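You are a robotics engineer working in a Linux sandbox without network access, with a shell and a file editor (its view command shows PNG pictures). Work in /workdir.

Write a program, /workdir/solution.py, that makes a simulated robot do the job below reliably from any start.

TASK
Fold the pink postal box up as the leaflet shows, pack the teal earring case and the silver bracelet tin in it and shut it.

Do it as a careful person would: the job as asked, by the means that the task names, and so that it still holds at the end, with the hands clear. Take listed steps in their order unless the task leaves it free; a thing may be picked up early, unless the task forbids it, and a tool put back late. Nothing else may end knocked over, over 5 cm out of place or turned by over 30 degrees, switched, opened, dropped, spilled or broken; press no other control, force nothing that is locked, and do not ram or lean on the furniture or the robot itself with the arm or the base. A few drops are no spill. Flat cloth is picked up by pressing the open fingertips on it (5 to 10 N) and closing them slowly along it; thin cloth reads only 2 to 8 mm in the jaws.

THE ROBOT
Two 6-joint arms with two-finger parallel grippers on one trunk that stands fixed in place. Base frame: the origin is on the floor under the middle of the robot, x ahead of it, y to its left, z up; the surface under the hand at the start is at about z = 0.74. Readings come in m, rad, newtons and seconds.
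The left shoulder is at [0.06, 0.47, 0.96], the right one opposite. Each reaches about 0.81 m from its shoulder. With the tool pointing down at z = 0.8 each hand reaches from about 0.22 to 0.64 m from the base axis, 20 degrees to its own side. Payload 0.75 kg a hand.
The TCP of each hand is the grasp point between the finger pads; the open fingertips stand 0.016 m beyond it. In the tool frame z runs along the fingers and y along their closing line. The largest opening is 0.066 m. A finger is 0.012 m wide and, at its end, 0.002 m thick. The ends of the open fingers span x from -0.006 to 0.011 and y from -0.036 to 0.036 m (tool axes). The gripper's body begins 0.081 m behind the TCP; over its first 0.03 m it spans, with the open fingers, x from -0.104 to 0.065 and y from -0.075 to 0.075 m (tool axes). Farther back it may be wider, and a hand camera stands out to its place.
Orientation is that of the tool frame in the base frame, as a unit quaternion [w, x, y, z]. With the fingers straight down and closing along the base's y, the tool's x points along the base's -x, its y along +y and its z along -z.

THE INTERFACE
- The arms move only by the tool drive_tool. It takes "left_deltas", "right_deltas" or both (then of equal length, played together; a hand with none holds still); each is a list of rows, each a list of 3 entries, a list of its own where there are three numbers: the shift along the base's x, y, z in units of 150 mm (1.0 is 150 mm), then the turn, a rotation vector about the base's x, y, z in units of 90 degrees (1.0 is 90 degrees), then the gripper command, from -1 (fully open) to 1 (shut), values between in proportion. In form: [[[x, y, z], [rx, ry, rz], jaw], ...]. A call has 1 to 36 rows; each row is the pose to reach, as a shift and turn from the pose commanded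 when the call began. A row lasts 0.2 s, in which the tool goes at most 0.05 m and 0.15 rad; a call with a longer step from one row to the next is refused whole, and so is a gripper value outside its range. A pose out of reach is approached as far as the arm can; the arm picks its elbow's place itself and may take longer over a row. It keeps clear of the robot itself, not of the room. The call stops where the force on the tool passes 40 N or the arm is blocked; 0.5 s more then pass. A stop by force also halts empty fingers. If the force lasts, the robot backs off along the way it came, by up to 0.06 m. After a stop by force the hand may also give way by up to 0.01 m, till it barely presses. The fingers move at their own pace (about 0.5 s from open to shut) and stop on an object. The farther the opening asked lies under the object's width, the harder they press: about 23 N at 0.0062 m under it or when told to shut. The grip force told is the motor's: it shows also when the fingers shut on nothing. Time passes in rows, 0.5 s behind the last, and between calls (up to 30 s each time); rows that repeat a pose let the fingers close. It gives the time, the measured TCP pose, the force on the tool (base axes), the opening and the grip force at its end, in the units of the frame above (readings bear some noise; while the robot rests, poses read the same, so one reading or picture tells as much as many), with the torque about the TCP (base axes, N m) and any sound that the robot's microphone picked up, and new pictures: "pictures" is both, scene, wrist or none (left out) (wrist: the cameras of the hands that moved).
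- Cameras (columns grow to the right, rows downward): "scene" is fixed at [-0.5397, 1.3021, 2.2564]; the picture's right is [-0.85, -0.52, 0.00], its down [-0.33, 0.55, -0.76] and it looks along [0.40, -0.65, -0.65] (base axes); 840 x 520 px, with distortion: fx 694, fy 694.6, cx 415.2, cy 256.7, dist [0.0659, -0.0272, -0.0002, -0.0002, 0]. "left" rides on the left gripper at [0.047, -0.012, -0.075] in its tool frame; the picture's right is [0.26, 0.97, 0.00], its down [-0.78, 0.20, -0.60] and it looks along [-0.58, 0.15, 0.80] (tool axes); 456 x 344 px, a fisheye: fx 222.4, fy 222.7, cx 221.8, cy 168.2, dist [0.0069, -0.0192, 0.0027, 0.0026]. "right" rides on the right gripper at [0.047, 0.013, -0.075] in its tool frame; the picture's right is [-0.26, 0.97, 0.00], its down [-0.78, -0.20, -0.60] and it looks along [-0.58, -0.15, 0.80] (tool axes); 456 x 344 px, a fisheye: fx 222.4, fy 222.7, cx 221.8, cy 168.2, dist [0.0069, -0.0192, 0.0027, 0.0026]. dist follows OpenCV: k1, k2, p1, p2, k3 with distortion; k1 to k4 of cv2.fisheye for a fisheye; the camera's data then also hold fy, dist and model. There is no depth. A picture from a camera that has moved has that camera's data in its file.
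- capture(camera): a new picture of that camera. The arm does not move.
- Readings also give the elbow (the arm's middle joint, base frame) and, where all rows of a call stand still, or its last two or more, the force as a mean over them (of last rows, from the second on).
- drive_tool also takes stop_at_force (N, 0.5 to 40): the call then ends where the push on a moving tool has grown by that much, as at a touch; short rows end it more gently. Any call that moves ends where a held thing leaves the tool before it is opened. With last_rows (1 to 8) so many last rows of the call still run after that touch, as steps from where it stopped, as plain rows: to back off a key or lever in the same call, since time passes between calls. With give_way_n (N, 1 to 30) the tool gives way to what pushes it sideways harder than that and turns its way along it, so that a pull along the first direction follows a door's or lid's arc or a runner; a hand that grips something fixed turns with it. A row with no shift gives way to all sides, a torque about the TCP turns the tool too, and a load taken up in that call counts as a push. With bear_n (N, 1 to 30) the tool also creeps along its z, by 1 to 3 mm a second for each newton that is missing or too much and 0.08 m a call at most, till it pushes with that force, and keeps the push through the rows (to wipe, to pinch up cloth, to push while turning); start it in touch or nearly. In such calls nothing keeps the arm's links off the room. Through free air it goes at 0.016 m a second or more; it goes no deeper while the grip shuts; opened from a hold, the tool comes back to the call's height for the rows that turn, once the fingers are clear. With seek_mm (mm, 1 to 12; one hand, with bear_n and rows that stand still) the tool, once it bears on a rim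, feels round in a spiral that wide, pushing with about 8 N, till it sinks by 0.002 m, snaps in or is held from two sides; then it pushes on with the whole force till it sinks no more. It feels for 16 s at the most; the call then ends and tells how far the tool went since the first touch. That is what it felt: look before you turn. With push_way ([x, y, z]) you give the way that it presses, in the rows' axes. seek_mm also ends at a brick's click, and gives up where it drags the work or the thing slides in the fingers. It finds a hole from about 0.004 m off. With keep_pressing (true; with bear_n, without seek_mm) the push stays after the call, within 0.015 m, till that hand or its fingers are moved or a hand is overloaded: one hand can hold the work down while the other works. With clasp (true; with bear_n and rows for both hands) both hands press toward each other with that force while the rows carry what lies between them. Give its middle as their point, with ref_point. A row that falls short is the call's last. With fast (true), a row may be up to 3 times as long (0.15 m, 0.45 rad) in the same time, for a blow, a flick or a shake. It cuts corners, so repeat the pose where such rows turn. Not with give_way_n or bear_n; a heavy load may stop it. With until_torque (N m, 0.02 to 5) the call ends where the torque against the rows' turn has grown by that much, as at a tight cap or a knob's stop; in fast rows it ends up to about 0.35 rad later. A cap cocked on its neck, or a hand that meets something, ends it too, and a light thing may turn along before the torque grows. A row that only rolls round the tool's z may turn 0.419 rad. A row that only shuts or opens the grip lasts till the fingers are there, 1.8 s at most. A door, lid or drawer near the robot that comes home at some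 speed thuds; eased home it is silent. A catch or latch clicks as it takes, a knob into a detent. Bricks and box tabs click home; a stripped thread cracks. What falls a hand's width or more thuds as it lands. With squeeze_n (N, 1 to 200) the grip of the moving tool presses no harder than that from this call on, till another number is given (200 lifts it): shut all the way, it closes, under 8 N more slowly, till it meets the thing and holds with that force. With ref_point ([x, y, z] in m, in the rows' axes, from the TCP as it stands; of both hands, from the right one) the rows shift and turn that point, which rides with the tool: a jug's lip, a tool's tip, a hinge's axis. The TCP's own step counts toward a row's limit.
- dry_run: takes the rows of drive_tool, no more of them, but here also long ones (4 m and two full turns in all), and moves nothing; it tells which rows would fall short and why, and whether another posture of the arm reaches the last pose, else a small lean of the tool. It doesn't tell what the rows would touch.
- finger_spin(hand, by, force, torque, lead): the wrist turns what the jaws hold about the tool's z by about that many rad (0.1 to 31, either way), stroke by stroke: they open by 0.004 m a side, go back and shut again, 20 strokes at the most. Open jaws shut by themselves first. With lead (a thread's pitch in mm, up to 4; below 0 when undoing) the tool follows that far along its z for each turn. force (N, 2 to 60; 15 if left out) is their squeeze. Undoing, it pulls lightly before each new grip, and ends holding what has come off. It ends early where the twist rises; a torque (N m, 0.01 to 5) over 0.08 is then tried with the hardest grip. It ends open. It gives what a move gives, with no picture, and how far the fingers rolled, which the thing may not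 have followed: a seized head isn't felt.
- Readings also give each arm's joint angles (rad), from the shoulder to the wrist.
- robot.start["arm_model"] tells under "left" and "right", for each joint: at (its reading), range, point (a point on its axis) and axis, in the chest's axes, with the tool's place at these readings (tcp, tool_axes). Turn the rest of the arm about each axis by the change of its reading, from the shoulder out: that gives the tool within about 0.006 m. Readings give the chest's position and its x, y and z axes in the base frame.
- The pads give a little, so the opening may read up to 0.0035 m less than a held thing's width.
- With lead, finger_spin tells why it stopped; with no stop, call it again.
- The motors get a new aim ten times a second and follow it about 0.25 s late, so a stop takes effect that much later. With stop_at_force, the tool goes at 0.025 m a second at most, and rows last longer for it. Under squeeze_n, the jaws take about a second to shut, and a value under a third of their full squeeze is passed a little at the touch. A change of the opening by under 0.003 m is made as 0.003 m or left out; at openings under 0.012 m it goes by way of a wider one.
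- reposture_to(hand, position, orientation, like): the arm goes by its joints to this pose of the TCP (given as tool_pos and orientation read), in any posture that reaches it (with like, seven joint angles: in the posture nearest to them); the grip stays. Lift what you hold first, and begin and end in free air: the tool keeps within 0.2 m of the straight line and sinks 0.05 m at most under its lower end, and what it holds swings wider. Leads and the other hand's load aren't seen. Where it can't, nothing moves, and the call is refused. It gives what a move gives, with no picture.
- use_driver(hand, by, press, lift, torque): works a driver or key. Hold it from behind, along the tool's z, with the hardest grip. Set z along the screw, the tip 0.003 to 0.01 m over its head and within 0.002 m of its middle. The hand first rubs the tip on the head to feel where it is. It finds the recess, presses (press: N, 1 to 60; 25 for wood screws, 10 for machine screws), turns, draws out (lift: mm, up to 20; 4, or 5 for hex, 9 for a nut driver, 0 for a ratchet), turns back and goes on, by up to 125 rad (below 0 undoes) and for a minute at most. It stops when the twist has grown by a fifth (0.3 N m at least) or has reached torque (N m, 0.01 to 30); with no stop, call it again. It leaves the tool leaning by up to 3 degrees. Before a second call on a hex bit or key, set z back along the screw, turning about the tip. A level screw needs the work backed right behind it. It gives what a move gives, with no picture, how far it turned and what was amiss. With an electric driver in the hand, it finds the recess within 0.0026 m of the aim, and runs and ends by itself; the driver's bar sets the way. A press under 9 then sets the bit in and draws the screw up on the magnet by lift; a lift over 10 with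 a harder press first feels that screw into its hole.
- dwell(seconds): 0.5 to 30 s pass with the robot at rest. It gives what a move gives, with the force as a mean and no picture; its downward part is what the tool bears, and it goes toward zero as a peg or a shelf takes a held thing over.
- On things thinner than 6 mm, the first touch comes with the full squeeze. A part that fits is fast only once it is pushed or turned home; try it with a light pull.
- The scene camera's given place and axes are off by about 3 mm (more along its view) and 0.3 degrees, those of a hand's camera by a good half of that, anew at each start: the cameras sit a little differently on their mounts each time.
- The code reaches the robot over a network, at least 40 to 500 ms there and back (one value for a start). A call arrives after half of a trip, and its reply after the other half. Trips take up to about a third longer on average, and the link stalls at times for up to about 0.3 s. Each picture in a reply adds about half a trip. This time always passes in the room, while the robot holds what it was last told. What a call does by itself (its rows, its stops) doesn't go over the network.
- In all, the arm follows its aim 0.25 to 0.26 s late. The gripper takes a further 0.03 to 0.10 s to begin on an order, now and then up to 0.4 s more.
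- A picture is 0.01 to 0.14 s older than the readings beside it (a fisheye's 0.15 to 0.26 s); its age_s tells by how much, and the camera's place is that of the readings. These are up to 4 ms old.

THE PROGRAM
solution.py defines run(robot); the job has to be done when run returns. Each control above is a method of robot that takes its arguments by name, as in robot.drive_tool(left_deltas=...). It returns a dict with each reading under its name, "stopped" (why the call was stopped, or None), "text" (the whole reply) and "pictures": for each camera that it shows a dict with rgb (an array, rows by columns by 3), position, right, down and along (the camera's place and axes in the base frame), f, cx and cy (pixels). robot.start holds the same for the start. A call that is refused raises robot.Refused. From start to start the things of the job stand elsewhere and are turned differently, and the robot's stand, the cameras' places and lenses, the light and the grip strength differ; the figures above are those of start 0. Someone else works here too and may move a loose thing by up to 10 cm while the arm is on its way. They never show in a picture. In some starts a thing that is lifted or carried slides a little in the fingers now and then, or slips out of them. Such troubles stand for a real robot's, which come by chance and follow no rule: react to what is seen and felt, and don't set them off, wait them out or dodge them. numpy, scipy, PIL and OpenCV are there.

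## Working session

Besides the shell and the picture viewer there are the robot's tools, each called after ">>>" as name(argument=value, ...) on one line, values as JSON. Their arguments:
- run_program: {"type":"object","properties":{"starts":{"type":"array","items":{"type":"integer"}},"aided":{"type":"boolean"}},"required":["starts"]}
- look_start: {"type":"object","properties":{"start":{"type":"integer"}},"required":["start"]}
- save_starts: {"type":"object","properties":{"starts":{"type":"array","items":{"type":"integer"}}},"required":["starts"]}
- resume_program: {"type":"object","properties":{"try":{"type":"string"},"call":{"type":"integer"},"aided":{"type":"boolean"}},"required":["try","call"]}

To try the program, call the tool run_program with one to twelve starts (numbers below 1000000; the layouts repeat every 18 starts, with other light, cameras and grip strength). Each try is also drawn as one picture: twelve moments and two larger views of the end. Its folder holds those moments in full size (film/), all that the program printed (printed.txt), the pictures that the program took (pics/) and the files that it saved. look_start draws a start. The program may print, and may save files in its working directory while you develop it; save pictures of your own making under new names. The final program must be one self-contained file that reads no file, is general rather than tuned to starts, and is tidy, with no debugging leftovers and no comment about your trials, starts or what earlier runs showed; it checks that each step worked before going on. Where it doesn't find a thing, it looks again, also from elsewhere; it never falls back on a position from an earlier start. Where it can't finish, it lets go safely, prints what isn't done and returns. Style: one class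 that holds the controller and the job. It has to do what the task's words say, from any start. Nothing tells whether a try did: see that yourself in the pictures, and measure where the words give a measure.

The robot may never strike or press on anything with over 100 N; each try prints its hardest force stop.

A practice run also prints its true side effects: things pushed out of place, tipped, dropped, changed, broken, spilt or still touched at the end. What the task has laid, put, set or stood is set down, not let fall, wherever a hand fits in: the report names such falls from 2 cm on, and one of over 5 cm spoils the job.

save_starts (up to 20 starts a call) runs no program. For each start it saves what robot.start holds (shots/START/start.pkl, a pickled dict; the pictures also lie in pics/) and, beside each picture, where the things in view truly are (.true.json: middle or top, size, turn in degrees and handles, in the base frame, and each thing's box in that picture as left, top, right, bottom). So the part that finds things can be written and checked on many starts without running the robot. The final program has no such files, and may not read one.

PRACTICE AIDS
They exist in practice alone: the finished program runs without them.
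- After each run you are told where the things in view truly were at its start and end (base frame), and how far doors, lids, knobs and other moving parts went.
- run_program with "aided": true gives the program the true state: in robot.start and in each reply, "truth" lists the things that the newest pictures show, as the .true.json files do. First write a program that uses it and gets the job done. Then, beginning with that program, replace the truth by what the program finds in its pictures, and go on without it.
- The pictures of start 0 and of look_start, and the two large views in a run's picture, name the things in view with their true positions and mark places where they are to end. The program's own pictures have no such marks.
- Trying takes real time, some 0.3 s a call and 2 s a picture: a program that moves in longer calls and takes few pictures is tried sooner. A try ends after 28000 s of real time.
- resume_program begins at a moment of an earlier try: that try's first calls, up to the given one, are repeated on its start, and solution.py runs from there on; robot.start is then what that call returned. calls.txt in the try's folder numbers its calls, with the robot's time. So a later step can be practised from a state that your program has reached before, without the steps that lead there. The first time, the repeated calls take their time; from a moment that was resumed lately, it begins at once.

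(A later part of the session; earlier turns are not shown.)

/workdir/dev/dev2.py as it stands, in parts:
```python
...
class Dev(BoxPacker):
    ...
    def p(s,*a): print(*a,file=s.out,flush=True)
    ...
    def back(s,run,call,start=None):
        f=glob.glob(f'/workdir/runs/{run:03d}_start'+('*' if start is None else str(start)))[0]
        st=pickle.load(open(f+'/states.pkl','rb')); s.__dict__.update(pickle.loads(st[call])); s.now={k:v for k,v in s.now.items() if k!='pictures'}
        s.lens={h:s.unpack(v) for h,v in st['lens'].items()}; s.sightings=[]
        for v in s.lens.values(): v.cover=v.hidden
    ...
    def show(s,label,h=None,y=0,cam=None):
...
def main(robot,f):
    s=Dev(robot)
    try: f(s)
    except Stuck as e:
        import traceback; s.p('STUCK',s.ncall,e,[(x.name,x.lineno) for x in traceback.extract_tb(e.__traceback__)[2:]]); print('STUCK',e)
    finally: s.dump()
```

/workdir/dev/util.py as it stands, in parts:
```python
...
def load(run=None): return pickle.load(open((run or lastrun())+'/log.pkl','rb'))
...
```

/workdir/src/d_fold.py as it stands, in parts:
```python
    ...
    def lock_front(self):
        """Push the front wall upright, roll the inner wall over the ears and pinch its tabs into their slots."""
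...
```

```bash
cd /workdir; cat src/a_view.py src/a_wmatch.py; cat dev/dev2.py; cat dev/viz.py; cat dev/f4.py
```

```text
def camera_pose(pic):
    u, _, v = np.linalg.svd(np.column_stack([pic['right'], pic['down'], pic['along']]))
    return pose(pic['position'], u @ v)


def rims(step=.006):
    """Points along the panels' rims: panel's number, place, outward direction, and the crease's number (0: cut)."""
    rows = []
    for k, name in enumerate(NAMES):
        joined = [k] + [j for j, child in enumerate(NAMES) if PANELS[child][0] == name]
        for a, b in zip(OUTLINES[name], np.roll(OUTLINES[name], -1, 0)):
            middle = apply(CREASES[name], np.r_[(a + b) / 2, 0])
            on = [j for j in joined if j and abs(apply(inv(CREASES[NAMES[j]]), middle)[0]) < 1e-4]
            n, out = int(np.linalg.norm(b - a) / step), unit(b - a)[::-1] * [1, -1]
            rows += [(k, *(a + (b - a) * (i + .5) / n), 0, *out, 0, max(on, default=0)) for i in range(n)]
    rows = np.array(rows)
    return rows[:, 0].astype(int), rows[:, 1:4], rows[:, 4:7], rows[:, 7].astype(int)


def fences(outline):
    """The half planes of a convex outline, padded to eight."""
    out = unit(np.roll(outline, -1, 0) - outline)[:, ::-1] * [1, -1]
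    return np.resize(np.c_[out, -(out * outline).sum(1)], (8, 3))


def lineage(name):
    return {name} | lineage(PANELS[name][0]) if name else set()


RIM_PANEL, RIM_POINT, RIM_OUT, RIM_CREASE = rims()
FENCES = np.array([fences(OUTLINES[name]) for name in NAMES])
MOVED_BY = np.array([[crease in lineage(name) for crease in NAMES[1:]] for name in NAMES])
FINE_OUTLINES = [np.c_[np.linspace(o, np.roll(o, -1, 0), 4, False, axis=1).reshape(-1, 2), np.zeros(4 * len(o))]
                 for o in OUTLINES.values()]


def box_frames(box, angles):
    return box @ np.array(list(panel_frames(angles).values()))


def first_hit(frames, eye, P, margin=0.):
    """For rays from the eye through points: the first panel met (-1: none), and how far beyond the point."""
    R, origin = frames[:, :3, :3], frames[:, :3, 3]
    e, d = np.einsum('kij,ki->kj', R, eye - origin), unit(P - eye) @ R
    t = (np.sign(e[:, 2:]) * CARD / 2 - e[:, 2:]) / (d[..., 2] + 1e-12)
    at = e[:, None, :2] + t[..., None] * d[..., :2]
    inside = (at @ np.swapaxes(FENCES[..., :2], 1, 2) + FENCES[:, None, :, 2]).max(-1) < margin
    t = np.where(inside & (t > 0), t, np.inf)
    return np.where(np.isfinite(t.min(0)), t.argmin(0), -1), t.min(0) - np.linalg.norm(P - eye, axis=1)


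class View:
    """A wrist picture, the pose of its camera, the arm's posture, and what the colours tell."""

    def __init__(self, pic, T, hand, q):
        self.pic, self.T, self.hand, self.q = pic, T, hand, q
        rgb = cv2.GaussianBlur(pic['rgb'].astype(np.float32), (0, 0), .7)
        level = rgb.mean(-1)
        self.red, self.blue = ((rgb[..., k] - rgb[..., 1]) / (level + 20) for k in (0, 2))
        self.pink, self.light = self.blue + .6 * self.red, np.log(level + 10)
        self.wood = np.clip((-.12 - self.blue + .15 * self.red) / .06, 0, 1)
        self.card = np.clip((self.pink - .025) / .05, -1, 1) * (rgb.min(-1) < 235)
        self.teal = np.clip(-self.red / .15 - 1, 0, 1)
        self.dark = (level < .4 * np.percentile(level, 80)) & (self.red < .25)
        self.hidden = np.zeros(level.shape, np.uint8)
        self.cover = cv2.dilate(cv2.morphologyEx(np.uint8(self.dark), cv2.MORPH_OPEN, np.ones((5, 5))), np.ones((5, 5)))

    def project(self, P, T=None):
        T = self.T if T is None else T
        Q, k = (np.asarray(P) - T[:3, 3]) @ T[:3, :3], self.pic['dist']
        r = np.hypot(Q[..., 0], Q[..., 1]) + 1e-12
        a = np.arctan2(r, Q[..., 2])
        b = np.minimum(a * a, 2)
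        s = a * (1 + b * (k[0] + b * (k[1] + b * (k[2] + b * k[3])))) / r
        return Q[..., :2] * s[..., None] * (self.pic['f'], self.pic['fy']) + (self.pic['cx'], self.pic['cy'])

    @staticmethod
    def read(image, uv, outside=0.):
        flat = np.float32(uv).reshape(-1, 2)
        grid = np.resize(flat, (len(flat) // 4096 + 1, min(len(flat), 4096), 2))
        out = cv2.remap(np.float32(image), grid, None, cv2.INTER_LINEAR, borderValue=[outside] * 4)
        return out.reshape((-1,) + image.shape[2:])[:len(flat)].reshape(uv.shape[:-1] + image.shape[2:])

    def fill(self, image, P, T=None, value=1):
        cv2.fillPoly(image, [np.int32(self.project(P, T) * 8)], value, shift=3)

    def hide_robot(self, fingers, P, r):
        """Leave out the own fingers, the other arm's balls and the black corners."""
        for finger in fingers:
            cv2.fillConvexPoly(self.hidden, cv2.convexHull(np.int32(self.project(finger))), 1)
        for uv, size in zip(self.project(P), self.pic['f'] * (r + .004) / np.linalg.norm(P - self.T[:3, 3], axis=1)):
            cv2.circle(self.hidden, (int(uv[0]), int(uv[1])), int(1.1 * size), 1, -1)
        v, u = np.indices(self.hidden.shape)
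        self.hidden = cv2.dilate(self.hidden | (np.hypot(u - self.pic['cx'], v - self.pic['cy']) > 222), np.ones((7, 7)))
        self.cover |= self.hidden

    def overlap(self, frames, T):
        """Pink minus other pixels within the box's outline."""
        mask = np.zeros_like(self.hidden)
        for frame, outline in zip(frames, FINE_OUTLINES):
            self.fill(mask, apply(frame, outline), T)
        return self.card[mask > self.cover].sum()

    def edges(self, frames, T):
        """The box's edges that show from T: rim numbers, points, pixels, normals in the picture, and which end the pink."""
        eye, R = T[:3, 3], frames[RIM_PANEL, :3, :3]
        P = (R @ RIM_POINT[..., None])[..., 0] + frames[RIM_PANEL, :3, 3]
        out, ray = (R @ RIM_OUT[..., None])[..., 0], unit(P - eye)
        face = -np.sign((ray * R[..., 2]).sum(1))[:, None] * R[..., 2]
        P = P + face * CARD / 2
        across = unit(np.cross(np.cross(out, face), ray))
        across *= np.sign((across * out).sum(1))[:, None]
        pixel = np.linalg.norm(P - eye, axis=1) / self.pic['f']
        own, _ = first_hit(frames, eye, P - out * .002)
        beyond, depth = first_hit(frames, eye, P + across * (2 * pixel + CARD)[:, None], .001)
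        parallel = np.abs((frames[beyond, :3, 2] * face).sum(1)) > .9
        level = parallel & (np.abs(((P - frames[beyond, :3, 3]) * face).sum(1)) < .004) & (beyond >= 0)
        band = (RIM_CREASE == 0) & (-(ray * out).sum(1) * CARD > 1.5 * pixel)
        uv = self.project(P, T)
        i = np.flatnonzero((own == RIM_PANEL) & (-(ray * face).sum(1) > .1) & ~level & ((beyond < 0) | band | ~parallel)
                           & ((depth > -.01) | (RIM_CREASE > 0)) & (self.read(self.cover, uv, 1) == 0))
        along = unit(self.project(P[i] + np.cross(out[i], face[i]) * 1e-4, T) - uv[i])[:, ::-1] * [1, -1]
        normal = along * np.sign(((self.project(P[i] + across[i] * 1e-4, T) - uv[i]) * along).sum(1))[:, None]
        return i, P[i], uv[i], normal, ((beyond < 0) | band)[i]

    def slopes(self, frames, T):
        """The edges that show, and how far they shift with the box's x, y, yaw, its angles and the camera's pose."""
        i, P, uv, normal, ends = self.edges(frames, T)
        g = np.stack([((self.project(P + 1e-5 * e, T) - uv) * normal).sum(1) for e in np.eye(3)], 1) / 1e-5
        middle = apply(frames[0], inv(CREASES['floor'])[:3, 3])
        bends = -(np.cross(P[:, None] - frames[1:, :3, 3], g[:, None]) * frames[1:, :3, 1]).sum(2) * MOVED_BY[RIM_PANEL[i]]
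        return uv, normal, ends, np.c_[g[:, :2], np.cross(P - middle, g)[:, 2], bends], -np.c_[g, np.cross(P - T[:3, 3], g)]

    def steps(self, uv, normal, ends, reach):
        """How well the picture shows each edge at offsets along its normal."""
        offsets = np.arange(-reach - 1.5, reach + 1.6, .5)
        at = uv[:, None, None] + normal[:, None, None] * offsets[:, None, None] \
            + (normal[:, ::-1] * [1, -1])[:, None, None] * np.arange(-3, 4, 1.5)[:, None]
        seen = self.read(np.dstack([self.pink, self.light, 1. - self.cover]), at).mean(2)
        inner, outer = (seen[:, :-6] + seen[:, 1:-5]) / 2, (seen[:, 6:] + seen[:, 5:-1]) / 2
        drop = (inner[..., 0] - outer[..., 0]) / .12 * np.clip((inner[..., 0] + .02) / .05, 0, 1)
        shade = np.abs(inner[..., 1] - outer[..., 1]) / .25 * (np.minimum(inner[..., 0], outer[..., 0]) > .02)
        return offsets[3:-3], np.where(ends[:, None], drop, shade) * (np.minimum(inner[..., 2], outer[..., 2]) > .99)


def fit_box(views, box, angles, doubt, rounds=7):
    """Fit the box's edges to views. 'doubt' holds how far x, y, yaw, each angle and each camera may be off (m, rad)."""
    n, start = len(NAMES) + 2, np.radians([angles[name] for name in NAMES[1:]])
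    x = np.zeros(len(doubt))
    for k in range(rounds + 1):
        B = slid(box, x[:3])
        bent = dict(zip(NAMES[1:], np.degrees(start + x[3:n])))
        frames, cameras = box_frames(B, bent), [shifted(v.T, d) for v, d in zip(views, x[n:].reshape(-1, 6))]
        rows = []
        for j, (view, T) in enumerate(zip(views, cameras)):
            uv, normal, ends, by_box, by_camera = view.slopes(frames, T)
            if not len(uv):
                continue
            J = np.zeros((len(uv), len(x)))
            J[:, :n], J[:, n + 6 * j:n + 6 * j + 6] = by_box, by_camera
            width = np.clip(np.linalg.norm(J * doubt, axis=1), 2, 16) * .6 ** k + 1
            offsets, strength = view.steps(uv, normal, ends, np.ceil(2.2 * width.max()))
            peak = (strength[:, 1:-1] >= strength[:, :-2]) & (strength[:, 1:-1] > strength[:, 2:])
            merit = peak * np.tanh(strength[:, 1:-1]) * np.exp(-.5 * (offsets[1:-1] / width[:, None] / 1.3) ** 2)
            best = merit.argmax(1) + 1
            a, b, c = (strength[np.arange(len(uv)), best + d] for d in (-1, 0, 1))
            found = (merit.max(1) > .05) & (b > .35)
            rows.append((J, offsets[best] + np.clip((a - c) / (a - 2 * b + c - 1e-9), -1, 1) / 4,
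                         found * np.minimum(b, 1) * np.where(ends, 1, .4), width, ends))
        if not rows:
            return Fit(box, angles, cameras, -np.inf, 0., 0, np.diag(doubt ** -2.))
        J, error, weight, width, ends = map(np.concatenate, zip(*rows))
        step = np.zeros(len(x))
        for scale in (1.5, .7, .5, .5):
            w = weight / (1 + ((error - J @ step) / (scale * width)) ** 2) / (1.5 * width) ** 2
            info = (J.T * w) @ J + np.diag(doubt ** -2.)
            step = np.linalg.solve(info, (J.T * w) @ error - x / doubt ** 2)
        x += step
    hit = (weight > 0) & (np.abs(error) < 1.5)
    score = sum(v.overlap(frames, T) for v, T in zip(views, cameras)) / 30 + (hit - np.where(ends, .6, .4)).sum()
    return Fit(B, bent, cameras, score, hit[ends].sum() / max(ends.sum(), 1), hit.sum(), info)


def oblong(x, y, a, b, z=0.):
    return np.array([(x + u * a / 2, y + v * b / 2, z) for u, v in ((-1, -1), (1, -1), (1, 1), (-1, 1))])


def match(views, layers, middle, span, yaws, cell, rim, eye=100 * EZ):
    """Find a shape from above. A layer is a quality of the pixels, a height, and the convex pieces that have that
    quality; they are seen from 'eye', which is given from the shape. Returns the pose and the contrast to the rim."""
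    size = int((max(np.hypot(*piece[:, :2].T).max() + piece[:, 2].max() for *_, pieces in layers for piece in pieces) + rim) / cell) + 1
    axes = [m + np.arange(-(s // cell) - size, s // cell + size + 1) * cell for m, s in zip(middle, np.resize(span, 2))]
    grid, maps = np.stack(np.meshgrid(*axes, [0.], indexing='ij'), -1)[:, :, 0], []
    for quality, height, _ in layers:
        seen = sum(view.read(np.dstack([quality(view), np.ones_like(view.red)]) * (1 - view.hidden[..., None]),
                             view.project(grid + EZ * height)) for view in views)
        maps.append(seen[..., 0] / (seen[..., 1] + .2))
    disc, best = cv2.getStructuringElement(cv2.MORPH_ELLIPSE, (2 * int(rim / cell) + 1,) * 2), (-np.inf,)
    for yaw in yaws:
        score = 0
        for image, (*_, pieces) in zip(maps, layers):
            inside = np.zeros((2 * size + 1,) * 2, np.uint8)
            for piece in pieces:
                P = piece @ rot(EZ * yaw).T
                P = eye[:2] + (P[:, :2] - eye[:2]) * eye[2] / (eye[2] - P[:, 2:])
                cv2.fillConvexPoly(inside, cv2.convexHull(np.int32((P[:, ::-1] / cell + size) * 16)), 1, shift=4)
            ring = cv2.dilate(inside, disc) - inside
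            score = score + cv2.matchTemplate(image, np.float32(inside / inside.sum() - ring / ring.sum()), cv2.TM_CCORR)
        i, j = np.unravel_index(score.argmax(), score.shape)
        if score[i, j] > best[0]:
            best = score[i, j], pose(grid[i + size, j + size] + EZ * TABLE, rot(EZ * yaw))
    return best[1], best[0] / len(layers)


import sys, pickle, os, glob, time, copy
SRC=''.join(open(f).read() for f in sorted(glob.glob('/workdir/src/[a-y]_*.py')))
_p=f'/tmp/_all_{os.getpid()}.py'; open(_p,'w').write(SRC)
exec(compile(SRC,_p,'exec'))
sys.path.insert(0,'/workdir/dev')
np.set_printoptions(suppress=True,precision=3,linewidth=200)
TN={'back wall':'back','front wall':'front','left side':'side-','right side':'side+','wall top':'top','inner wall':'inner','left back ear':'back ear-','right back ear':'back ear+','left front ear':'front ear-','right front ear':'front ear+','lid':'lid','lid flap':'flap','left lid wing':'wing-','right lid wing':'wing+'}
AB={'back ear-':'eB-','back ear+':'eB+','front ear-':'eF-','front ear+':'eF+','side-':'s-','side+':'s+','wing-':'w-','wing+':'w+'}
def flat_pose(x,y,yaw): return pose((x,y,TABLE),rot(EZ*yaw))
def fmt(v,n=0): return ','.join(f'{x:.{n}f}' for x in v)
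class Dev(BoxPacker):
    """truth is only printed, never used"""
    quiet=True; tpose=None; stepno=0
    def __init__(s,robot):
        s.log=[('start',{},robot.start,None)]; s.ncall=0; s.states={}; s.fits=[]; s.shown={}; s.t0=time.time()
        if robot.start.get('t',1)==0: super().__init__(robot)
        else: s.robot=robot; s.now=robot.start
        s.T={}; s.tang={}; s.upd(robot.start); s.out=open('detail.txt','w')
    def p(s,*a): print(*a,file=s.out,flush=True)
    def upd(s,r):
        if r.get('truth'):
            s.seen={}
            for t in r['truth']:
                n=t['name'].replace('pink postal box','').strip(); s.T[n]=t
                if n in TN: s.tang[TN[n]]=t['now']; s.seen[TN[n]]=t
            if len(s.seen)>=3: s.tpose=s.fitbox()
    def titems(s):
        return {k:pose(np.array(s.T[n]['centre'])-EZ*.009,turn(EZ,s.T[n]['yaw'])) for k,n in (('case','teal earring case'),('tin','silver bracelet tin'))}
    def fitbox(s):
        F=panel_frames(s.tang); A=np.array([F[n][:3,3] for n in s.seen]); B=np.array([t['pivot'] for t in s.seen.values()])
        a,b=A.mean(0),B.mean(0); A=A-a; B=B-b
        yaw=np.arctan2((A[:,0]*B[:,1]-A[:,1]*B[:,0]).sum(),(A[:,:2]*B[:,:2]).sum())
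        p=b-rot(EZ*yaw)@a
        return flat_pose(p[0],p[1],yaw)
    def call(s,name,**k):
        r=super().call(name,**k); s.ncall+=1; s.upd(r)
        for l in r.get('text','').split('\n'):
            if l and not l.startswith(('left_','right_','chest','t:','left joints','right joints')) and name!='capture': s.p('   >>',s.ncall,l[:150])
        s.log.append((name,{},r,dict(tool={h:s.tool(h) for h in HANDS},box=s.box,tpose=s.tpose,tang=dict(s.tang),angles=dict(s.angles),n=s.ncall)))
        return r
    def save(s):
        s.states[s.ncall]=pickle.dumps({k:v for k,v in s.__dict__.items() if k not in('robot','log','states','sightings','lens','out','fits','t0')})
    def back(s,run,call,start=None):
        f=glob.glob(f'/workdir/runs/{run:03d}_start'+('*' if start is None else str(start)))[0]
        st=pickle.load(open(f+'/states.pkl','rb')); s.__dict__.update(pickle.loads(st[call])); s.now={k:v for k,v in s.now.items() if k!='pictures'}
        s.lens={h:s.unpack(v) for h,v in st['lens'].items()}; s.sightings=[]
        for v in s.lens.values(): v.cover=v.hidden
    @staticmethod
    def pack_view(v): return (v.pic,v.T,v.hand,v.q,v.hidden)
    @staticmethod
    def unpack(p):
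        v=View(*p[:4]); v.hidden=p[4]; v.cover|=v.hidden; return v
    def dump(s):
        for e in s.log[1:]: e[2].pop('pictures',None); e[2].pop('truth',None)
        s.states['lens']={h:s.pack_view(v) for h,v in s.lens.items()}
        pickle.dump((s.log,s.mount),open('log.pkl','wb')); pickle.dump(s.states,open('states.pkl','wb')); pickle.dump(s.fits,open('fits.pkl','wb'))
    def perr(s,B):
        if s.tpose is None: return ''
        d=gap(inv(s.tpose)@B,np.eye(4)); return f'{fmt(d[:3]*1e3)},{np.degrees(d[5]):.1f}'
    def note(s,what,*a):
        n=f'#{s.ncall}'
        if what=='step': s.save(); s.p(f'== {a[0]} {n} t={s.now["t"]:.0f} real={time.time()-s.t0:.0f}')
        elif what=='plan': s.p(f'plan {a[0].hand} {a[0].cost:.1f} at {fmt(s.box[:2,3],2)},{np.degrees(heading(s.box))%360:.0f}')
        elif what=='stroke': s.p(f'  stroke {fmt(a[0])} hold {fmt(apply(a[1],EZ*TIP)[:2]*1e3)} z {fmt(a[1][:3,2],1)}')
        elif what=='slide': s.p(f'slide {n} {a[0].hand} {a[0].cost:.1f} by {fmt(a[1][:2],2)},{np.degrees(a[1][2]):.0f}')
        elif what=='route':
            if a[0]>1.5: s.p(f'  route {n} cost {a[0]:.1f}')
        elif what=='sight': s.p(f'  sight {a[0].hand[0]} {a[1].share:.2f} {a[1].count}'); s.fits.append(dict(what=what,n=s.ncall,views=[s.pack_view(a[0])],fit=a[1]._asdict(),tpose=s.tpose,tang=dict(s.tang)))
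        elif what=='still': s.p('still',np.array(a[0])*1e3,''.join(a[1]))
        elif what=='calib': s.p(f'calib {n} rms {np.sqrt(np.mean(a[0]**2)):.2f} box {s.perr(s.box)}',*[h[0]+' '+fmt(np.degrees(s.calib[h][:6]),1) for h in HANDS])
        elif what=='marks': s.p(f'pad {fmt(a[0][:2,3],3)} {a[1]:.2f} leaflet {fmt(a[2][:2,3],3)},{np.degrees(heading(a[2])):.0f} {a[3]:.2f}')
        elif what in('look','inspect'):
            V,f=a; B=V[0].T@inv(f.cameras[0])@f.box if what=='look' else f.box
            ang=' '.join(f'{AB.get(k,k)}={v:.0f}'+(f'({s.tang[k]:.0f})' if k in s.tang else '')+('!' if abs(v-s.tang.get(k,v))>4 else '') for k,v in f.angles.items() if k in s.loose or what=='inspect' and abs(v-s.tang.get(k,v))>2.5)
            s.p(f'  {what} {n} {V[0].hand[0] if what=="look" else ""} sh {f.share:.2f} n {f.count} err {s.perr(B)} {ang}')
            s.fits.append(dict(what=what,n=s.ncall,views=[s.pack_view(v) for v in V],fit=f._asdict(),tpose=s.tpose,tang=dict(s.tang),box=s.box,angles=dict(s.angles),loose=dict(s.loose)))
        else: s.p(what,n,*a)
    def recover(s):
        import traceback; s.p('RECOVER',s.ncall,sys.exc_info()[1],[x.name for x in traceback.extract_tb(sys.exc_info()[2])[1:]]); super().recover()
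    def show(s,label,h=None,y=0,cam=None):
        if s.quiet is True or s.quiet and label not in s.quiet or s.tpose is None: return
        for c in (cam or h or 'scene').split(): s.call('capture',camera=c)
        b=s.T.get('',{})
        txt=f"    {label:6s}#{s.ncall} box {s.perr(s.box)}"+(f" t{b['tilt']}" if b.get('tilt') else '')+' '+' '.join(f'{AB.get(k,k)}={v:.0f}' for k,v in s.tang.items() if abs(v-s.shown.get(k,0))>.8)
        s.shown.update({k:v for k,v in s.tang.items() if abs(v-s.shown.get(k,0))>.8})
        if h:
            T=inv(s.tpose)@s.tool(h); x=(4.5-5.5*np.tanh(8*T[2,0]))*MM
            txt+=f" | {h[0]} {fmt(apply(T,[x,y,TIP])*1000,1)} F {fmt(s.box[:3,:3].T@s.now[h+'_contact_force'])} w{s.now[h+'_grip_width']*1000:.0f}"
        s.p(txt)
    def go(s,first=0,last=99):
        for k,step in enumerate(s.steps()):
            if first<=k<=last: s.stepno=k; s.achieve(*step)
        s.save(); s.p('END',s.ncall,'t',s.now['t'],'real',round(time.time()-s.t0))
def main(robot,f):
    s=Dev(robot)
    try: f(s)
    except Stuck as e:
        import traceback; s.p('STUCK',s.ncall,e,[(x.name,x.lineno) for x in traceback.extract_tb(e.__traceback__)[2:]]); print('STUCK',e)
    finally: s.dump()
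# usage: viz.py run views call call ...   views: letters of x (Y-Z), y (X-Z), z (top), p (oblique)
from dev2 import *
import util
def finger(s,w):
    sec=[(16,-1,10,2),(0,-3,12,5),(-20,-14,21,13),(-57,-28,31,25),(-75,-28,31,25)]
    return [np.array([(x,s*(w/2+y),z) for z,a,b,t in sec[i:i+2] for x in(a,b) for y in(0,t)])*MM for i in range(len(sec)-1)]
def draw(e,view,size=(420,300),sc=1.15,c=(0,30,55)):
    _,_,r,d=e; im=np.full((size[1],size[0],3),255,np.uint8); B=inv(d['tpose'])
    V={'x':np.array([[0,1,0],[0,0,1],[1,0,0.]]),'y':np.array([[1,0,0],[0,0,1],[0,-1,0.]]),'z':np.array([[0,1,0],[-1,0,0],[0,0,1.]])}
    V['p']=turn(EX,35)@V['x']@turn(EZ,30)
    V=V[view]; c=np.array(c)*MM
    def uv(P): Q=(P-c)@V.T; return np.c_[size[0]/2+Q[:,0]*1000*sc,size[1]/2-Q[:,1]*1000*sc],Q[:,2].mean()
    polys=[]
    for n,F in panel_frames(d['tang']).items():
        O=OUTLINES[n]; P=np.vstack([apply(F,np.c_[O,np.full(len(O),z)]) for z in(-CARD/2,CARD/2)])
        polys.append((*uv(P),(255,150,170) if 'ear' not in n and 'wing' not in n else (250,200,90)))
    for h,col in(('left',(60,90,220)),('right',(40,170,60))):
        T=B@d['tool'][h]; w=r.get(h+'_grip_width',0.066)*1000 if h+'_grip_width' in r else d.get('w',{}).get(h,.066)*1000
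        for s in(1,-1):
            for P in finger(s,w): polys.append((*uv(apply(T,P)),col))
        polys.append((*uv(apply(T,np.array(list(product((-38,30),(-75,75),(-81,-111))))*MM)),col))
    for u,z,col in sorted(polys,key=lambda p:p[1]):
        H=cv2.convexHull(np.int32(u*16)); o=im.copy(); cv2.fillConvexPoly(o,H,col,cv2.LINE_AA,4); im=cv2.addWeighted(o,.45,im,.55,0)
        cv2.polylines(im,[H],True,tuple(int(x*.5) for x in col),1,cv2.LINE_AA,4)
    cv2.putText(im,f"{d['n']} {view}",(4,14),0,.5,(0,0,0),1,cv2.LINE_AA)
    return im
if __name__=='__main__':
    log,_=util.load(glob.glob(f'/workdir/runs/{int(sys.argv[1]):03d}_*')[0]); views=sys.argv[2]
    w={}
    for e in log[1:]:
        for h in HANDS:
            if h+'_grip_width' in e[2]: w[h]=e[2][h+'_grip_width']
        e[3]['w']=dict(w)
    E={e[3]['n']:e for e in log[1:]}; calls=[int(a) for a in sys.argv[3:] if ',' not in a]
    kw={}
    for a in sys.argv[3:]:
        if ',' in a: v=[float(x) for x in a.split(',')]; kw=dict(c=v[:3],sc=v[3])
    util.sheet('viz',[draw(E[n],v,**kw) for n in calls for v in views],cols=3 if len(views)!=2 else 4 if len(calls)>3 else 2)
# offline: sequence of plans on the surveyed layouts with ideal outcomes
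from dev2 import *
import s1
class Got(Exception): pass
class Sim(Dev):
    def __init__(s,i):
        BoxPacker.__init__(s,s1.Fake(pickle.load(open(f'/workdir/runs/053_start{i}/survey.pkl','rb'))[2]))
        B,L,P=pickle.load(open('/workdir/dev/layouts.pkl','rb'))[i]; s.box=B; s.txt=f'{i}:'; s.nm=0
        s.match_pad=lambda v:(P,1); s.match_leaflet=lambda v:(L,1); s.mark_out([],.008)
    def note(s,what,*a):
        if what=='plan': s.txt+=f' {a[0].hand[0]}{a[0].cost:.1f}'
    def slide(s,step): s.box=slid(s.box,step); s.nm+=1; s.txt+=f' [{fmt(s.box[:2,3]*100)},{np.degrees(heading(s.box))%360:.0f}]'
    def hold(s,*a): raise Got
def sim(i):
    s=Sim(i); t=time.time()
    for what,done,act in s.steps():
        try: act()
        except Got: pass
        except Stuck: s.txt+='!!'
        if isinstance(act,partial):
            if act.func==s.fold_flap: s.angles[act.args[0][0]]=act.args[3]
            else: s.angles[act.args[0]]=act.args[1]
        elif act==s.raise_front: s.angles.update(front=48,top=62)
        elif act==s.lock_front: s.angles.update({n:90. for n in ('front','top','inner','front ear+','front ear-')})
    return s.txt+f' moves {s.nm} {time.time()-t:.0f}s'
if __name__=='__main__':
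    from multiprocessing import Pool
    with Pool(2) as p:
        for t in p.imap(sim,[int(a) for a in sys.argv[1:]] or range(12)): print(t,flush=True)
```

```bash
cd /workdir; sed -i 's/if l and not l.startswith/if l and "stops so far" not in l and not l.startswith/' dev/dev2.py; grep -v "stops so far" runs/054_start3/detail.txt | sed -n '/raising the front/,/raising a wing/p' | cut -c1-190 | head -70
```

```text
== raising the front wall #218 t=645 real=265
plan left 0.2 at 0.37,0.05,182
  stroke 0,0,0,1 hold 8,20 z 0.1,-0.4,-0.9
  look #219 r sh 0.77 n 133 err 5,-1,-0,0.5 
  look #222 l sh 0.90 n 43 err 5,-2,-0,0.2 
  inspect #232  sh 0.85 n 506 err 5,-1,0,0.6 front=45(44) top=17(42)! inner=26(-1)!
== locking the inner wall #232 t=679 real=281
plan left 2.5 at 0.37,0.05,182
  stroke -15,0,-15,1 hold 20,34 z 0.1,-0.7,-0.7
  look #234 r sh 0.90 n 175 err 5,-1,1,0.4 
  look #237 l sh 0.61 n 114 err 7,0,-1,0.2 
   >> 247 stopped in row 3 (left hand): the force on the tool passed its limit at 40 N (the readings are from after the stop); the commanded pose is now the mea
RECOVER 247 stopped in row 3 (left hand): the force on the tool passed its limit at 40 N (the readings are from after the stop); the commanded pose is now the measured one ['lock_front', 'ru
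  inspect #257  sh 0.90 n 471 err 5,-2,0,0.4 front=52(53) top=59(59) inner=19(18) eB+=85(79)! eF-=76(78)
== locking the inner wall #257 t=740 real=306
plan left 2.2 at 0.36,0.05,180
  stroke -15,0,-15,1 hold 21,19 z 0.1,-0.8,-0.6
  look #258 r sh 0.78 n 203 err 5,-2,-1,0.3 
  look #261 l sh 0.63 n 42 err 6,-1,-1,0.2 
   >> 271 stopped in row 3 (left hand): the force on the tool passed its limit at 40 N (the readings are from after the stop); the commanded pose is now the mea
RECOVER 271 stopped in row 3 (left hand): the force on the tool passed its limit at 40 N (the readings are from after the stop); the commanded pose is now the measured one ['lock_front', 'ru
  inspect #279  sh 0.85 n 452 err 6,0,0,0.6 front=53(52) top=47(59)! inner=33(20)! eF+=77(81)! eB+=81(77) eF-=79(81)
== locking the inner wall #279 t=792 real=329
plan left 1.7 at 0.36,0.04,179
  stroke -15,0,-15,1 hold 1,29 z 0.1,-0.8,-0.6
  look #280 r sh 0.74 n 217 err 5,-0,0,0.1 
  look #283 l sh 0.74 n 84 err 7,-2,-1,0.3 
   >> 293 stopped in row 3 (left hand): the force on the tool passed its limit at 40 N (the readings are from after the stop); the commanded pose is now the mea
RECOVER 293 stopped in row 3 (left hand): the force on the tool passed its limit at 40 N (the readings are from after the stop); the commanded pose is now the measured one ['lock_front', 'ru
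  inspect #302  sh 0.82 n 462 err 6,-1,0,0.3 front=53(53) top=29(59)! inner=62(32)! eF+=77(83)! eB+=81(77) eF-=79(83) eB-=87(84)
== locking the inner wall #302 t=844 real=353
plan left 3.0 at 0.37,0.04,180
  stroke -15,0,-15,1 hold 23,30 z 0.4,-0.7,-0.6
  look #303 r sh 0.77 n 215 err 5,0,-0,0.2 
  look #307 l sh 0.76 n 101 err 7,-2,-1,0.2 
   >> 324 heard: click, click
  inspect #334  sh 0.84 n 489 err 6,-1,0,0.3 front=89(90) top=107(84)! inner=73(95)! eF+=92(90)
== raising a wing #334 t=913 real=383
```

```bash
cd /workdir; cat > solution.py <<'E'
import sys; sys.path.insert(0,'/workdir/dev')
from dev2 import *
def job(s):
    s.back(54,232); s.quiet=False
    try: s.lock_front()
    except Stuck as e: s.p('stuck',e); s.show('stop','right',cam='left right')
def run(robot): main(robot,job)
E
```

```text
(no output)
```

>>> resume_program(try="054_start3", call=232, aided=true)

```text
start 3: the program ran to its end; ended at 715 s after 26 calls; force stops 1, the hardest at 40 N; side effects: post box is still touched; post box inner is still touched; post box right back ear is still touched; picture: runs/055_start3/film.png
truly, at the start (base frame, m): pink postal box middle [0.387, 0.05, 0.741], turned 160.0 degrees; teal earring case middle [0.391, -0.354, 0.757], turned 170.0 degrees; pink postal box inside top [0.387, 0.048, 0.743], turned 160.0 degrees; silver bracelet tin middle [0.366, -0.441, 0.757], turned 164.0 degrees; pink postal box back wall middle [0.356, -0.035, 0.741], turned to -0.0 degrees (shut 90.0, open 0.0); grey order pad middle [0.378, -0.398, 0.744], turned 164.0 degrees; pink postal box right side middle [0.279, 0.09, 0.741], turned to -0.0 degrees (shut 90.0, open 0.0); pink postal box right back ear middle [0.248, 0.008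, 0.741], turned to 0.0 degrees (shut 90.0, open 0.0); pink postal box front wall middle [0.419, 0.135, 0.741], turned to -0.0 degrees (shut 90.0, open 0.0); pink postal box left side middle [0.496, 0.01, 0.741], turned to -0.0 degrees (shut 90.0, open 0.0); pink postal box lid flap middle [0.298, -0.191, 0.741], turned to -0.0 degrees (shut 90.0, open 0.0); pink postal box lid middle [0.326, -0.115, 0.741], turned to -0.0 degrees (shut 90.0, open 0.0); pink postal box right front ear middle [0.309, 0.172, 0.741], turned to -0.0 degrees (shut 90.0, open 0.0); pink postal box left back ear middle [0.465, -0.072, 0.741], turned to 0.0 degrees (shut 90.0, open 0.0); pink postal box wall top middle [0.43, 0.165, 0.741], turned to -0.0 degrees (shut 90.0, open 0.0); pink postal box left lid wing middle [0.421, -0.154, 0.741], turned to 0.0 degrees (shut 90.0, open 0.0)
truly, at the end (base frame, m): pink postal box middle [0.375, 0.046, 0.741], turned -180.0 degrees; pink postal box inside top [0.375, 0.044, 0.743], turned -180.0 degrees; silver bracelet tin middle [0.366, -0.441, 0.757], turned 164.0 degrees; pink postal box inner wall middle [0.375, 0.067, 0.806], turned to 26.1 degrees (shut 90.0, open 0.0); pink postal box wall top middle [0.375, 0.099, 0.801], turned to 51.9 degrees (shut 90.0, open 0.0); pink postal box back wall middle [0.376, -0.045, 0.741], turned to 0.1 degrees (shut 90.0, open 0.0); pink postal box right back ear middle [0.311, -0.017, 0.776], turned to 82.2 degrees (shut 90.0, open 0.0); pink postal box front wall middle [0.375, 0.104, 0.771], turned to 95.4 degrees (shut 90.0, open 0.0); pink postal box left front ear middle [0.443, 0.088, 0.775], turned to 124.5 degrees (shut 90.0, open 0.0); pink postal box left back ear middle [0.439, -0.015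, 0.776], turned to 83.8 degrees (shut 90.0, open 0.0); pink postal box right side middle [0.282, 0.045, 0.77], turned to 78.0 degrees (shut 90.0, open 0.0); pink postal box left side middle [0.467, 0.046, 0.77], turned to 78.7 degrees (shut 90.0, open 0.0); pink postal box right front ear middle [0.305, 0.086, 0.775], turned to 126.4 degrees (shut 90.0, open 0.0); pink postal box lid middle [0.376, -0.131, 0.742], turned to -0.1 degrees (shut 90.0, open 0.0); pink postal box right lid wing middle [0.273, -0.134, 0.742], turned to 0.1 degrees (shut 90.0, open 0.0); pink postal box left lid wing middle [0.479, -0.133, 0.742], turned to 0.3 degrees (shut 90.0, open 0.0)
truly, parts that move: pink postal box back wall turns from 90 (shut) to 0 (open) degrees: -0 at the start, -0.2 to 0.2 on the way, 0.1 at the end; pink postal box right side turns from 90 (shut) to 0 (open) degrees: -0 at the start, -0.1 to 148.3 on the way, 78 at the end; pink postal box right back ear turns from 90 (shut) to 0 (open) degrees: 0 at the start, -32.8 to 145.2 on the way, 82.2 at the end; pink postal box front wall turns from 90 (shut) to 0 (open) degrees: -0 at the start, -0 to 95.9 on the way, 95.4 at the end; pink postal box left side turns from 90 (shut) to 0 (open) degrees: -0 at the start, -0.1 to 147.7 on the way, 78.7 at the end; pink postal box lid flap turns from 90 (shut) to 0 (open) degrees: -0 at the start, -0 to -0 on the way, -0 at the end; pink postal box lid turns from 90 (shut) to 0 (open) degrees: -0 at the start, -0.1 to 0.1 on the way, -0.1 at the end; pink postal box right front ear turns from 90 (shut) to 0 (open) degrees: -0 at the start, -32.8 to 128.2 on the way, 126.4 at the end
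```

```bash
cd /workdir; cut -c1-190 runs/055_start3/detail.txt; cd dev; python viz.py 55 x $(grep -o "roll  #[0-9]*" ../runs/055_start3/detail.txt | cut -d'#' -f2 | tail -8) $(grep -o "stop  #[0-9]*" ../runs/055_start3/detail.txt | cut -d'#' -f2) 0,-60,55,2.2
```

```text
plan left 2.5 at 0.37,0.05,182
  stroke -15,0,-15,1 hold 20,34 z 0.1,-0.7,-0.7
  look #234 r sh 0.92 n 175 err 5,-0,1,0.4 
  look #237 l sh 0.59 n 112 err 8,0,-1,-0.0 
    roll  #239 box 8,0,-1,0.0 s+=75 eB+=84 front=44 s-=77 eF+=74 eB-=84 top=42 eF-=74 | l -8.9,-179.6,26.9 F 5,-2,3 w56
    roll  #241 box 8,0,-1,0.1 s+=73 front=63 s-=74 eF+=80 top=72 inner=1 eF-=80 | l -10.4,-117.7,27.0 F 6,-6,4 w58
    roll  #243 box 8,0,-1,0.0 front=66 eF+=82 top=77 inner=3 eF-=82 | l -10.5,-109.4,27.7 F 6,-6,4 w52
    roll  #245 box 8,0,-1,0.0 front=70 eF+=89 top=78 eF-=88 | l -10.2,-103.5,29.9 F 4,-4,3 w46
    roll  #247 box 8,0,-1,0.0 front=74 eF+=90 top=73 eF-=89 | l -11.2,-88.0,41.3 F 0,-3,-4 w48
    roll  #249 box 8,-0,-1,0.0 s+=75 front=86 s-=76 eF+=108 top=69 eF-=106 | l -11.9,-72.6,45.5 F 8,-8,2 w53
    roll  #251 box 9,-0,-1,0.5 s+=76 front=92 s-=78 eF+=118 top=63 inner=10 eF-=115 | l -12.5,-70.3,54.6 F 8,-10,9 w55
    roll  #253 box 9,-1,-1,1.1 s+=77 eB+=83 front=96 eF+=124 top=51 inner=25 eF-=123 | l -12.0,-68.0,59.2 F 8,-13,20 w55
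    roll  #255 box 9,-2,-1,1.2 top=42 inner=38 | l -12.2,-66.5,62.5 F 14,-18,30 w51
   >> 256 stopped in row 3 (left hand): the force on the tool passed its limit at 40 N (the readings are from after the stop); the commanded pose is now the mea
stuck stopped in row 3 (left hand): the force on the tool passed its limit at 40 N (the readings are from after the stop); the commanded pose is now the measured one
    stop  #258 box 9,-2,-1,1.3 eF+=126 top=52 inner=26 eF-=124 | r 23.9,32.9,4.1 F 2,2,3 w0
```

View /workdir/pics/viz.png

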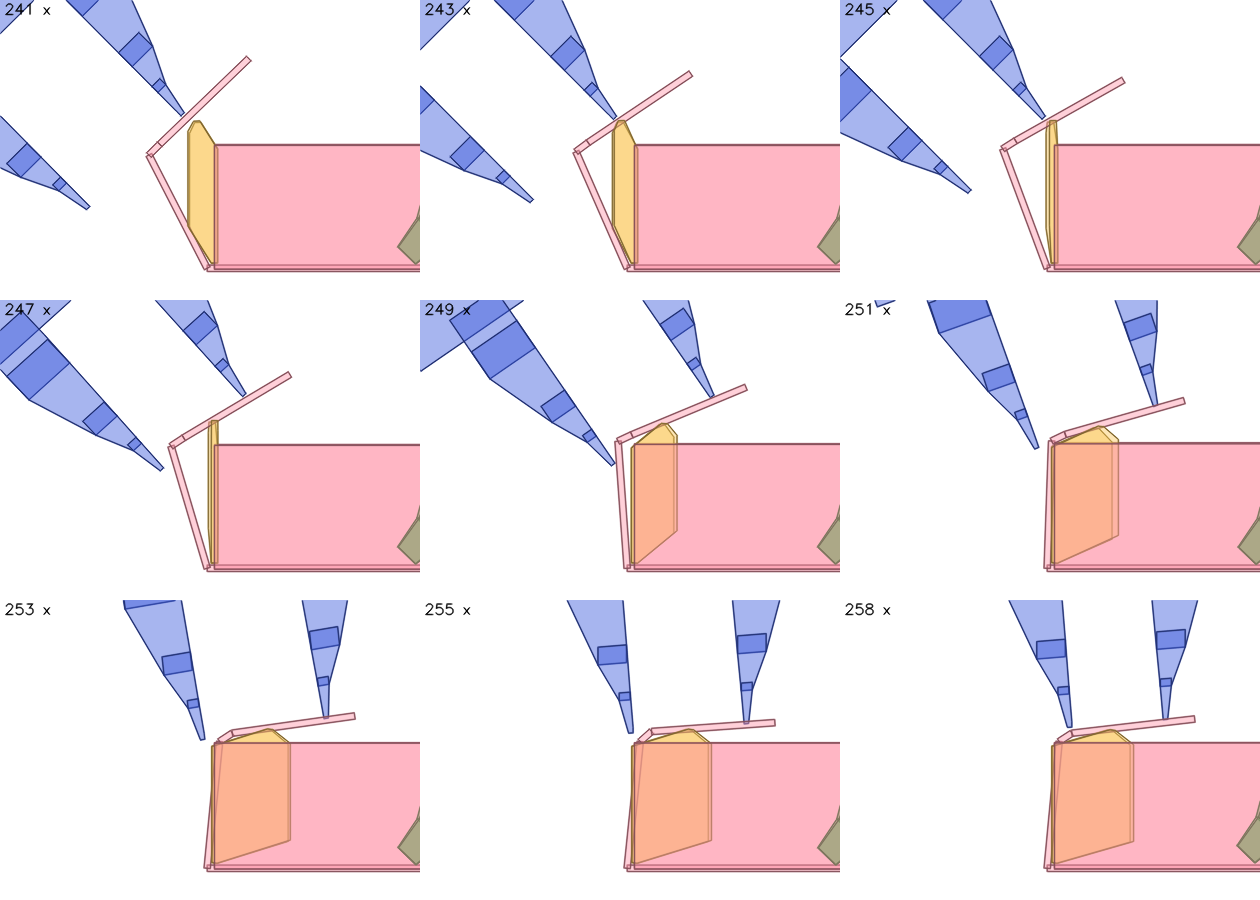

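```bash
cd /workdir; grep -v "stops so far" runs/054_start3/detail.txt | sed -n '/raising a side/,/raising the front/p' | grep -E "==|inspect|stroke|slide" | cut -c1-170 | head -60; cd dev; python - <<'E'
from dev2 import *
import util
log,_=util.load('/workdir/runs/054_start3')
last=None
for e in log[1:]:
    d=e[3]; t=d['tang']
    cur=tuple(round(t.get(k,0)) for k in('side+','side-','front ear+','front ear-','back ear+','back ear-','front','top','inner'))
    if 90<d['n']<335 and (last is None or max(abs(a-b) for a,b in zip(cur[:2],last[:2]))>1): print(d['n'],cur); last=cur
E
```

```text
== raising a side #22 t=102 real=34
  stroke -40,17,-45,1 hold 55,0 z 0.0,0.2,-1.0
  inspect #48  sh 0.93 n 404 err 6,0,0,0.4 s-=80(81) eF-=-2(-2) eB-=-2(-2)
== raising a side #48 t=162 real=62
  stroke 40,3,30,-1 hold 58,-29 z -0.3,-0.5,-0.8
  inspect #67  sh 0.94 n 432 err 5,0,0,0.4 s-=86(86) eF-=-13(-13) eB-=-13(-13)
== raising a side #67 t=219 real=85
  stroke 0,10,-45,1 hold -30,31 z 0.4,-0.4,-0.8
  inspect #94  sh 0.88 n 414 err 6,0,0,0.2 s+=84(85) eF+=-13(-13) eB+=-12(-13)
== turning an ear in #94 t=288 real=114
  stroke 0,0,8,-1 hold -50,-30 z -0.1,0.2,-1.0
  inspect #115  sh 0.90 n 450 err 7,1,0,0.2 eB+=84(84)
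== turning an ear in #115 t=352 real=143
  stroke 0,0,8,1 hold 1,30 z 0.3,-0.2,-0.9
  inspect #136  sh 0.88 n 498 err 5,1,0,0.2 eF+=72(71)
== turning an ear in #136 t=414 real=171
  stroke 0,0,8,-1 hold 52,-38 z -0.1,-0.2,-1.0
  inspect #158  sh 0.92 n 531 err 5,2,0,0.5 eB-=85(84)
== turning an ear in #158 t=482 real=201
slide #158 left 0.0 by -0.00,-0.00,24
  inspect #170  sh 0.83 n 441 err 5,-2,0,0.3 
  stroke 0,0,8,-1 hold 54,-1 z -0.0,-0.2,-1.0
  inspect #190  sh 0.90 n 497 err 5,-1,0,0.3 eF-=72(71)
== creasing the inner wall #190 t=576 real=237
  stroke 8,10,-15,1 hold 20,34 z 0.3,-0.6,-0.7
  inspect #218  sh 0.85 n 524 err 6,0,0,0.5 top=71(89)! inner=27(7)!
== raising the front wall #218 t=645 real=265
91 (85, 86, -13, -13, -13, -13, 0, 0, 0)
105 (83, 86, -13, -13, 144, -13, 0, 0, 0)
148 (83, 84, 71, -13, 84, 144, 0, 0, 0)
149 (83, 86, 71, -13, 84, 87, 0, 0, 0)
150 (83, 84, 71, -13, 84, 145, 0, 0, 0)
164 (89, 85, 71, -13, 84, 84, 0, 0, 0)
166 (86, 85, 71, -13, 84, 84, 0, 0, 0)
194 (86, 83, 71, 71, 84, 85, 0, 0, 0)
209 (83, 83, 74, 74, 84, 85, 1, 83, 7)
225 (76, 77, 92, 91, 84, 84, 90, 12, -10)
239 (73, 74, 80, 80, 84, 84, 62, 73, 1)
243 (75, 76, 108, 107, 84, 84, 86, 68, 2)
244 (76, 78, 117, 115, 84, 84, 92, 62, 10)
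245 (78, 78, 123, 122, 83, 84, 96, 48, 29)
251 (76, 78, 78, 78, 79, 84, 53, 59, 18)
264 (75, 76, 80, 81, 79, 84, 62, 70, 19)
268 (79, 80, 118, 116, 79, 84, 92, 59, 20)
269 (81, 81, 121, 119, 79, 84, 94, 49, 36)
272 (83, 83, 116, 116, 79, 84, 91, 60, 28)
285 (81, 81, 82, 82, 77, 84, 58, 63, 20)
289 (79, 79, 93, 93, 77, 84, 82, 60, 21)
290 (81, 81, 106, 106, 77, 84, 90, 56, 27)
292 (83, 83, 109, 108, 77, 84, 92, 42, 53)
296 (84, 85, 83, 84, 77, 84, 53, 59, 32)
310 (83, 83, 84, 84, 77, 84, 58, 66, 32)
316 (86, 86, 89, 89, 77, 84, 87, 61, 66)
317 (89, 89, 90, 90, 77, 84, 88, 85, 59)
```

```bash
cd /workdir/dev; cat s1.py s3.py util.py; ls ../shots | head -30; python - <<'E'
import json
d=json.load(open('/workdir/shots/0/pics/'+sorted(__import__('os').listdir('/workdir/shots/0/pics'))[-1])) if False else None
import glob
f=sorted(glob.glob('/workdir/shots/0/**/*scene*.true.json',recursive=True))[0]
for t in json.load(open(f)):
    if 'postal' not in t['name']: print(t)
E
```

```text
from dev2 import *
import util
class Fake:
    def __init__(s,start): s.start=start
def load(i):
    out,mount,start=pickle.load(open(f'/workdir/runs/053_start{i}/survey.pkl','rb'))
    s=BoxPacker(Fake(start)); T={}
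    for r in [start]+[o['r'] for o in out]:
        for t in r['truth']: T[t['name']]=t
    return s,out,T
if __name__=='__main__':
    ims=[]
    for i in (6,5):
        s,out,T=load(i)
        ims+=[o['r']['pictures'][h]['rgb'] for h in HANDS for o in out]
    util.sheet('viz',ims,cols=4,scale=.9)
    for i in range(12):
        s,out,T=load(i); print(i,T.get('leaflet'),T.get('grey order pad',{}).get('centre'))
from s2 import *
def survey(i,verbose=True):
    s,out,T=load(i); V=views_of(s,out); t=time.time()
    s.box,sc=s.match_box(V,(.45,0),(.3,.55),np.radians(np.arange(0,360,5)),.008)
    S=[]
    for v in V:
        B,c=s.match_box([v],s.box[:2,3],.05,heading(s.box)+np.radians(np.arange(-9,10,1.5)),.004)
        S+=s.sight(v,B,.006)
    rms=s.calibrate(S)
    for v in V: v.T=s.camera(v.hand,v.q)
    L,sl=s.match_leaflet(V); P,sp=s.match_pad(V)
    txt=f"{i} {''.join(x[0].hand[0] for x in S)} rms {rms:.1f} box {err(s.box,tbox(T))} leaf {L[:2,3]} {np.degrees(heading(L)):.0f} {sl:.2f} "
    if 'leaflet' in T: txt+=err(L,flat_pose(*T['leaflet']['centre'][:2],np.radians(T['leaflet']['yaw']))@pose((0,-.0965,0)))
    c=(np.array(T['teal earring case']['centre'])+T['silver bracelet tin']['centre'])/2
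    txt+=f" pad {((P[:2,3]-c[:2])*1000).round()} {(np.degrees(heading(P))-T['silver bracelet tin']['yaw']+90)%180-90:.0f} {sp:.2f} t {time.time()-t:.1f}"
    if verbose: print(txt)
    return s,V,T,L,P
if __name__=='__main__':
    ims=[]; keep={}
    for i in range(12):
        s,V,T,L,P=survey(i); keep[i]=(tbox(T),L,P)
        im=top(V)
        for n,f in panel_frames({}).items(): poly(im,apply(s.box@f,np.c_[OUTLINES[n],0*OUTLINES[n][:,0]]),(0,0,255))
        poly(im,apply(L,oblong(0,.0965,.42,.193)),(0,160,0)); poly(im,apply(P,oblong(0,0,.1,.18)),(255,0,0)); ims.append(im)
    pickle.dump(keep,open('layouts.pkl','wb'))
    util.sheet('viz',ims,cols=4,scale=1.2)
    print(s.ik('left',pose((.3,.42,1.08),DOWN)))
import cv2, numpy as np, json, pickle
from scipy.spatial.transform import Rotation as Rot
np.set_printoptions(suppress=True,precision=4,linewidth=200)
def start(i): return pickle.load(open(f'/workdir/shots/{i}/start.pkl','rb'))
def truth(i):
    T={}
    for c in ['scene','left','right']:
        for t in json.load(open(f'/workdir/shots/{i}/pics/000_{c}.true.json'))['things']: T[t['name']]=t
    return T
def camT(p):
    T=np.eye(4); R=np.column_stack([p['right'],p['down'],p['along']]); u,_,v=np.linalg.svd(R); T[:3,:3]=u@v; T[:3,3]=p['position']; return T
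def proj(p,P,T=None):
    T=camT(p) if T is None else T
    Q=(np.asarray(P)-T[:3,3])@T[:3,:3]
    k=np.asarray(p['dist'])
    if p['model']=='fisheye':
        r=np.hypot(Q[...,0],Q[...,1])+1e-12; th=np.arctan2(r,Q[...,2]); t2=th*th
        s=th*(1+t2*(k[0]+t2*(k[1]+t2*(k[2]+t2*k[3]))))/r
        x,y=Q[...,0]*s,Q[...,1]*s
    else:
        a,b=Q[...,0]/Q[...,2],Q[...,1]/Q[...,2]; r2=a*a+b*b
        s=1+r2*(k[0]+r2*(k[1]+r2*k[4]))
        x=a*s+2*k[2]*a*b+k[3]*(r2+2*a*a); y=b*s+k[2]*(r2+2*b*b)+2*k[3]*a*b
    return np.stack([p['f']*x+p['cx'],p['fy']*y+p['cy']],-1)
def boxT(T):
    b=T['pink postal box']
    # yaw from far pivots
    a=np.radians(b['yaw']); M=np.eye(4); M[:3,:3]=Rot.from_rotvec([0,0,a]).as_matrix(); M[:3,3]=[b['centre'][0],b['centre'][1],0.74]
    return M
def rectify(p,M,x0=-.17,x1=.17,y0=-.21,y1=.31,res=.0005,z=.003,T=None):
    X,Y=np.meshgrid(np.arange(x0,x1,res),np.arange(y1,y0,-res))
    P=np.stack([X,Y,np.full_like(X,z)],-1)@M[:3,:3].T+M[:3,3]
    uv=proj(p,P,T).astype(np.float32)
    return cv2.remap(p['rgb'],uv[...,0],uv[...,1],cv2.INTER_CUBIC)
def save(n,rgb): cv2.imwrite(f'/workdir/pics/{n}.png',rgb[...,::-1])
import glob
def lastrun(): return sorted(glob.glob('/workdir/runs/*'))[-1]
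def load(run=None): return pickle.load(open((run or lastrun())+'/log.pkl','rb'))
def sheet(name,ims,cols=4,scale=1):
    ims=[cv2.resize(i,None,fx=scale,fy=scale,interpolation=cv2.INTER_CUBIC if scale>1 else cv2.INTER_AREA) if scale!=1 else i for i in ims]
    h=max(i.shape[0] for i in ims); w=max(i.shape[1] for i in ims)
    rows=(len(ims)+cols-1)//cols; S=np.zeros((rows*h,cols*w,3),np.uint8)
    for k,i in enumerate(ims): S[k//cols*h:k//cols*h+i.shape[0],k%cols*w:k%cols*w+i.shape[1]]=i
    save(name,S)
0
1
10
11
12
13
14
15
16
17
2
3
4
5
6
7
8
9Traceback (most recent call last):
  File "<stdin>", line 6, in <module>
TypeError: string indices must be integers, not 'str'
```

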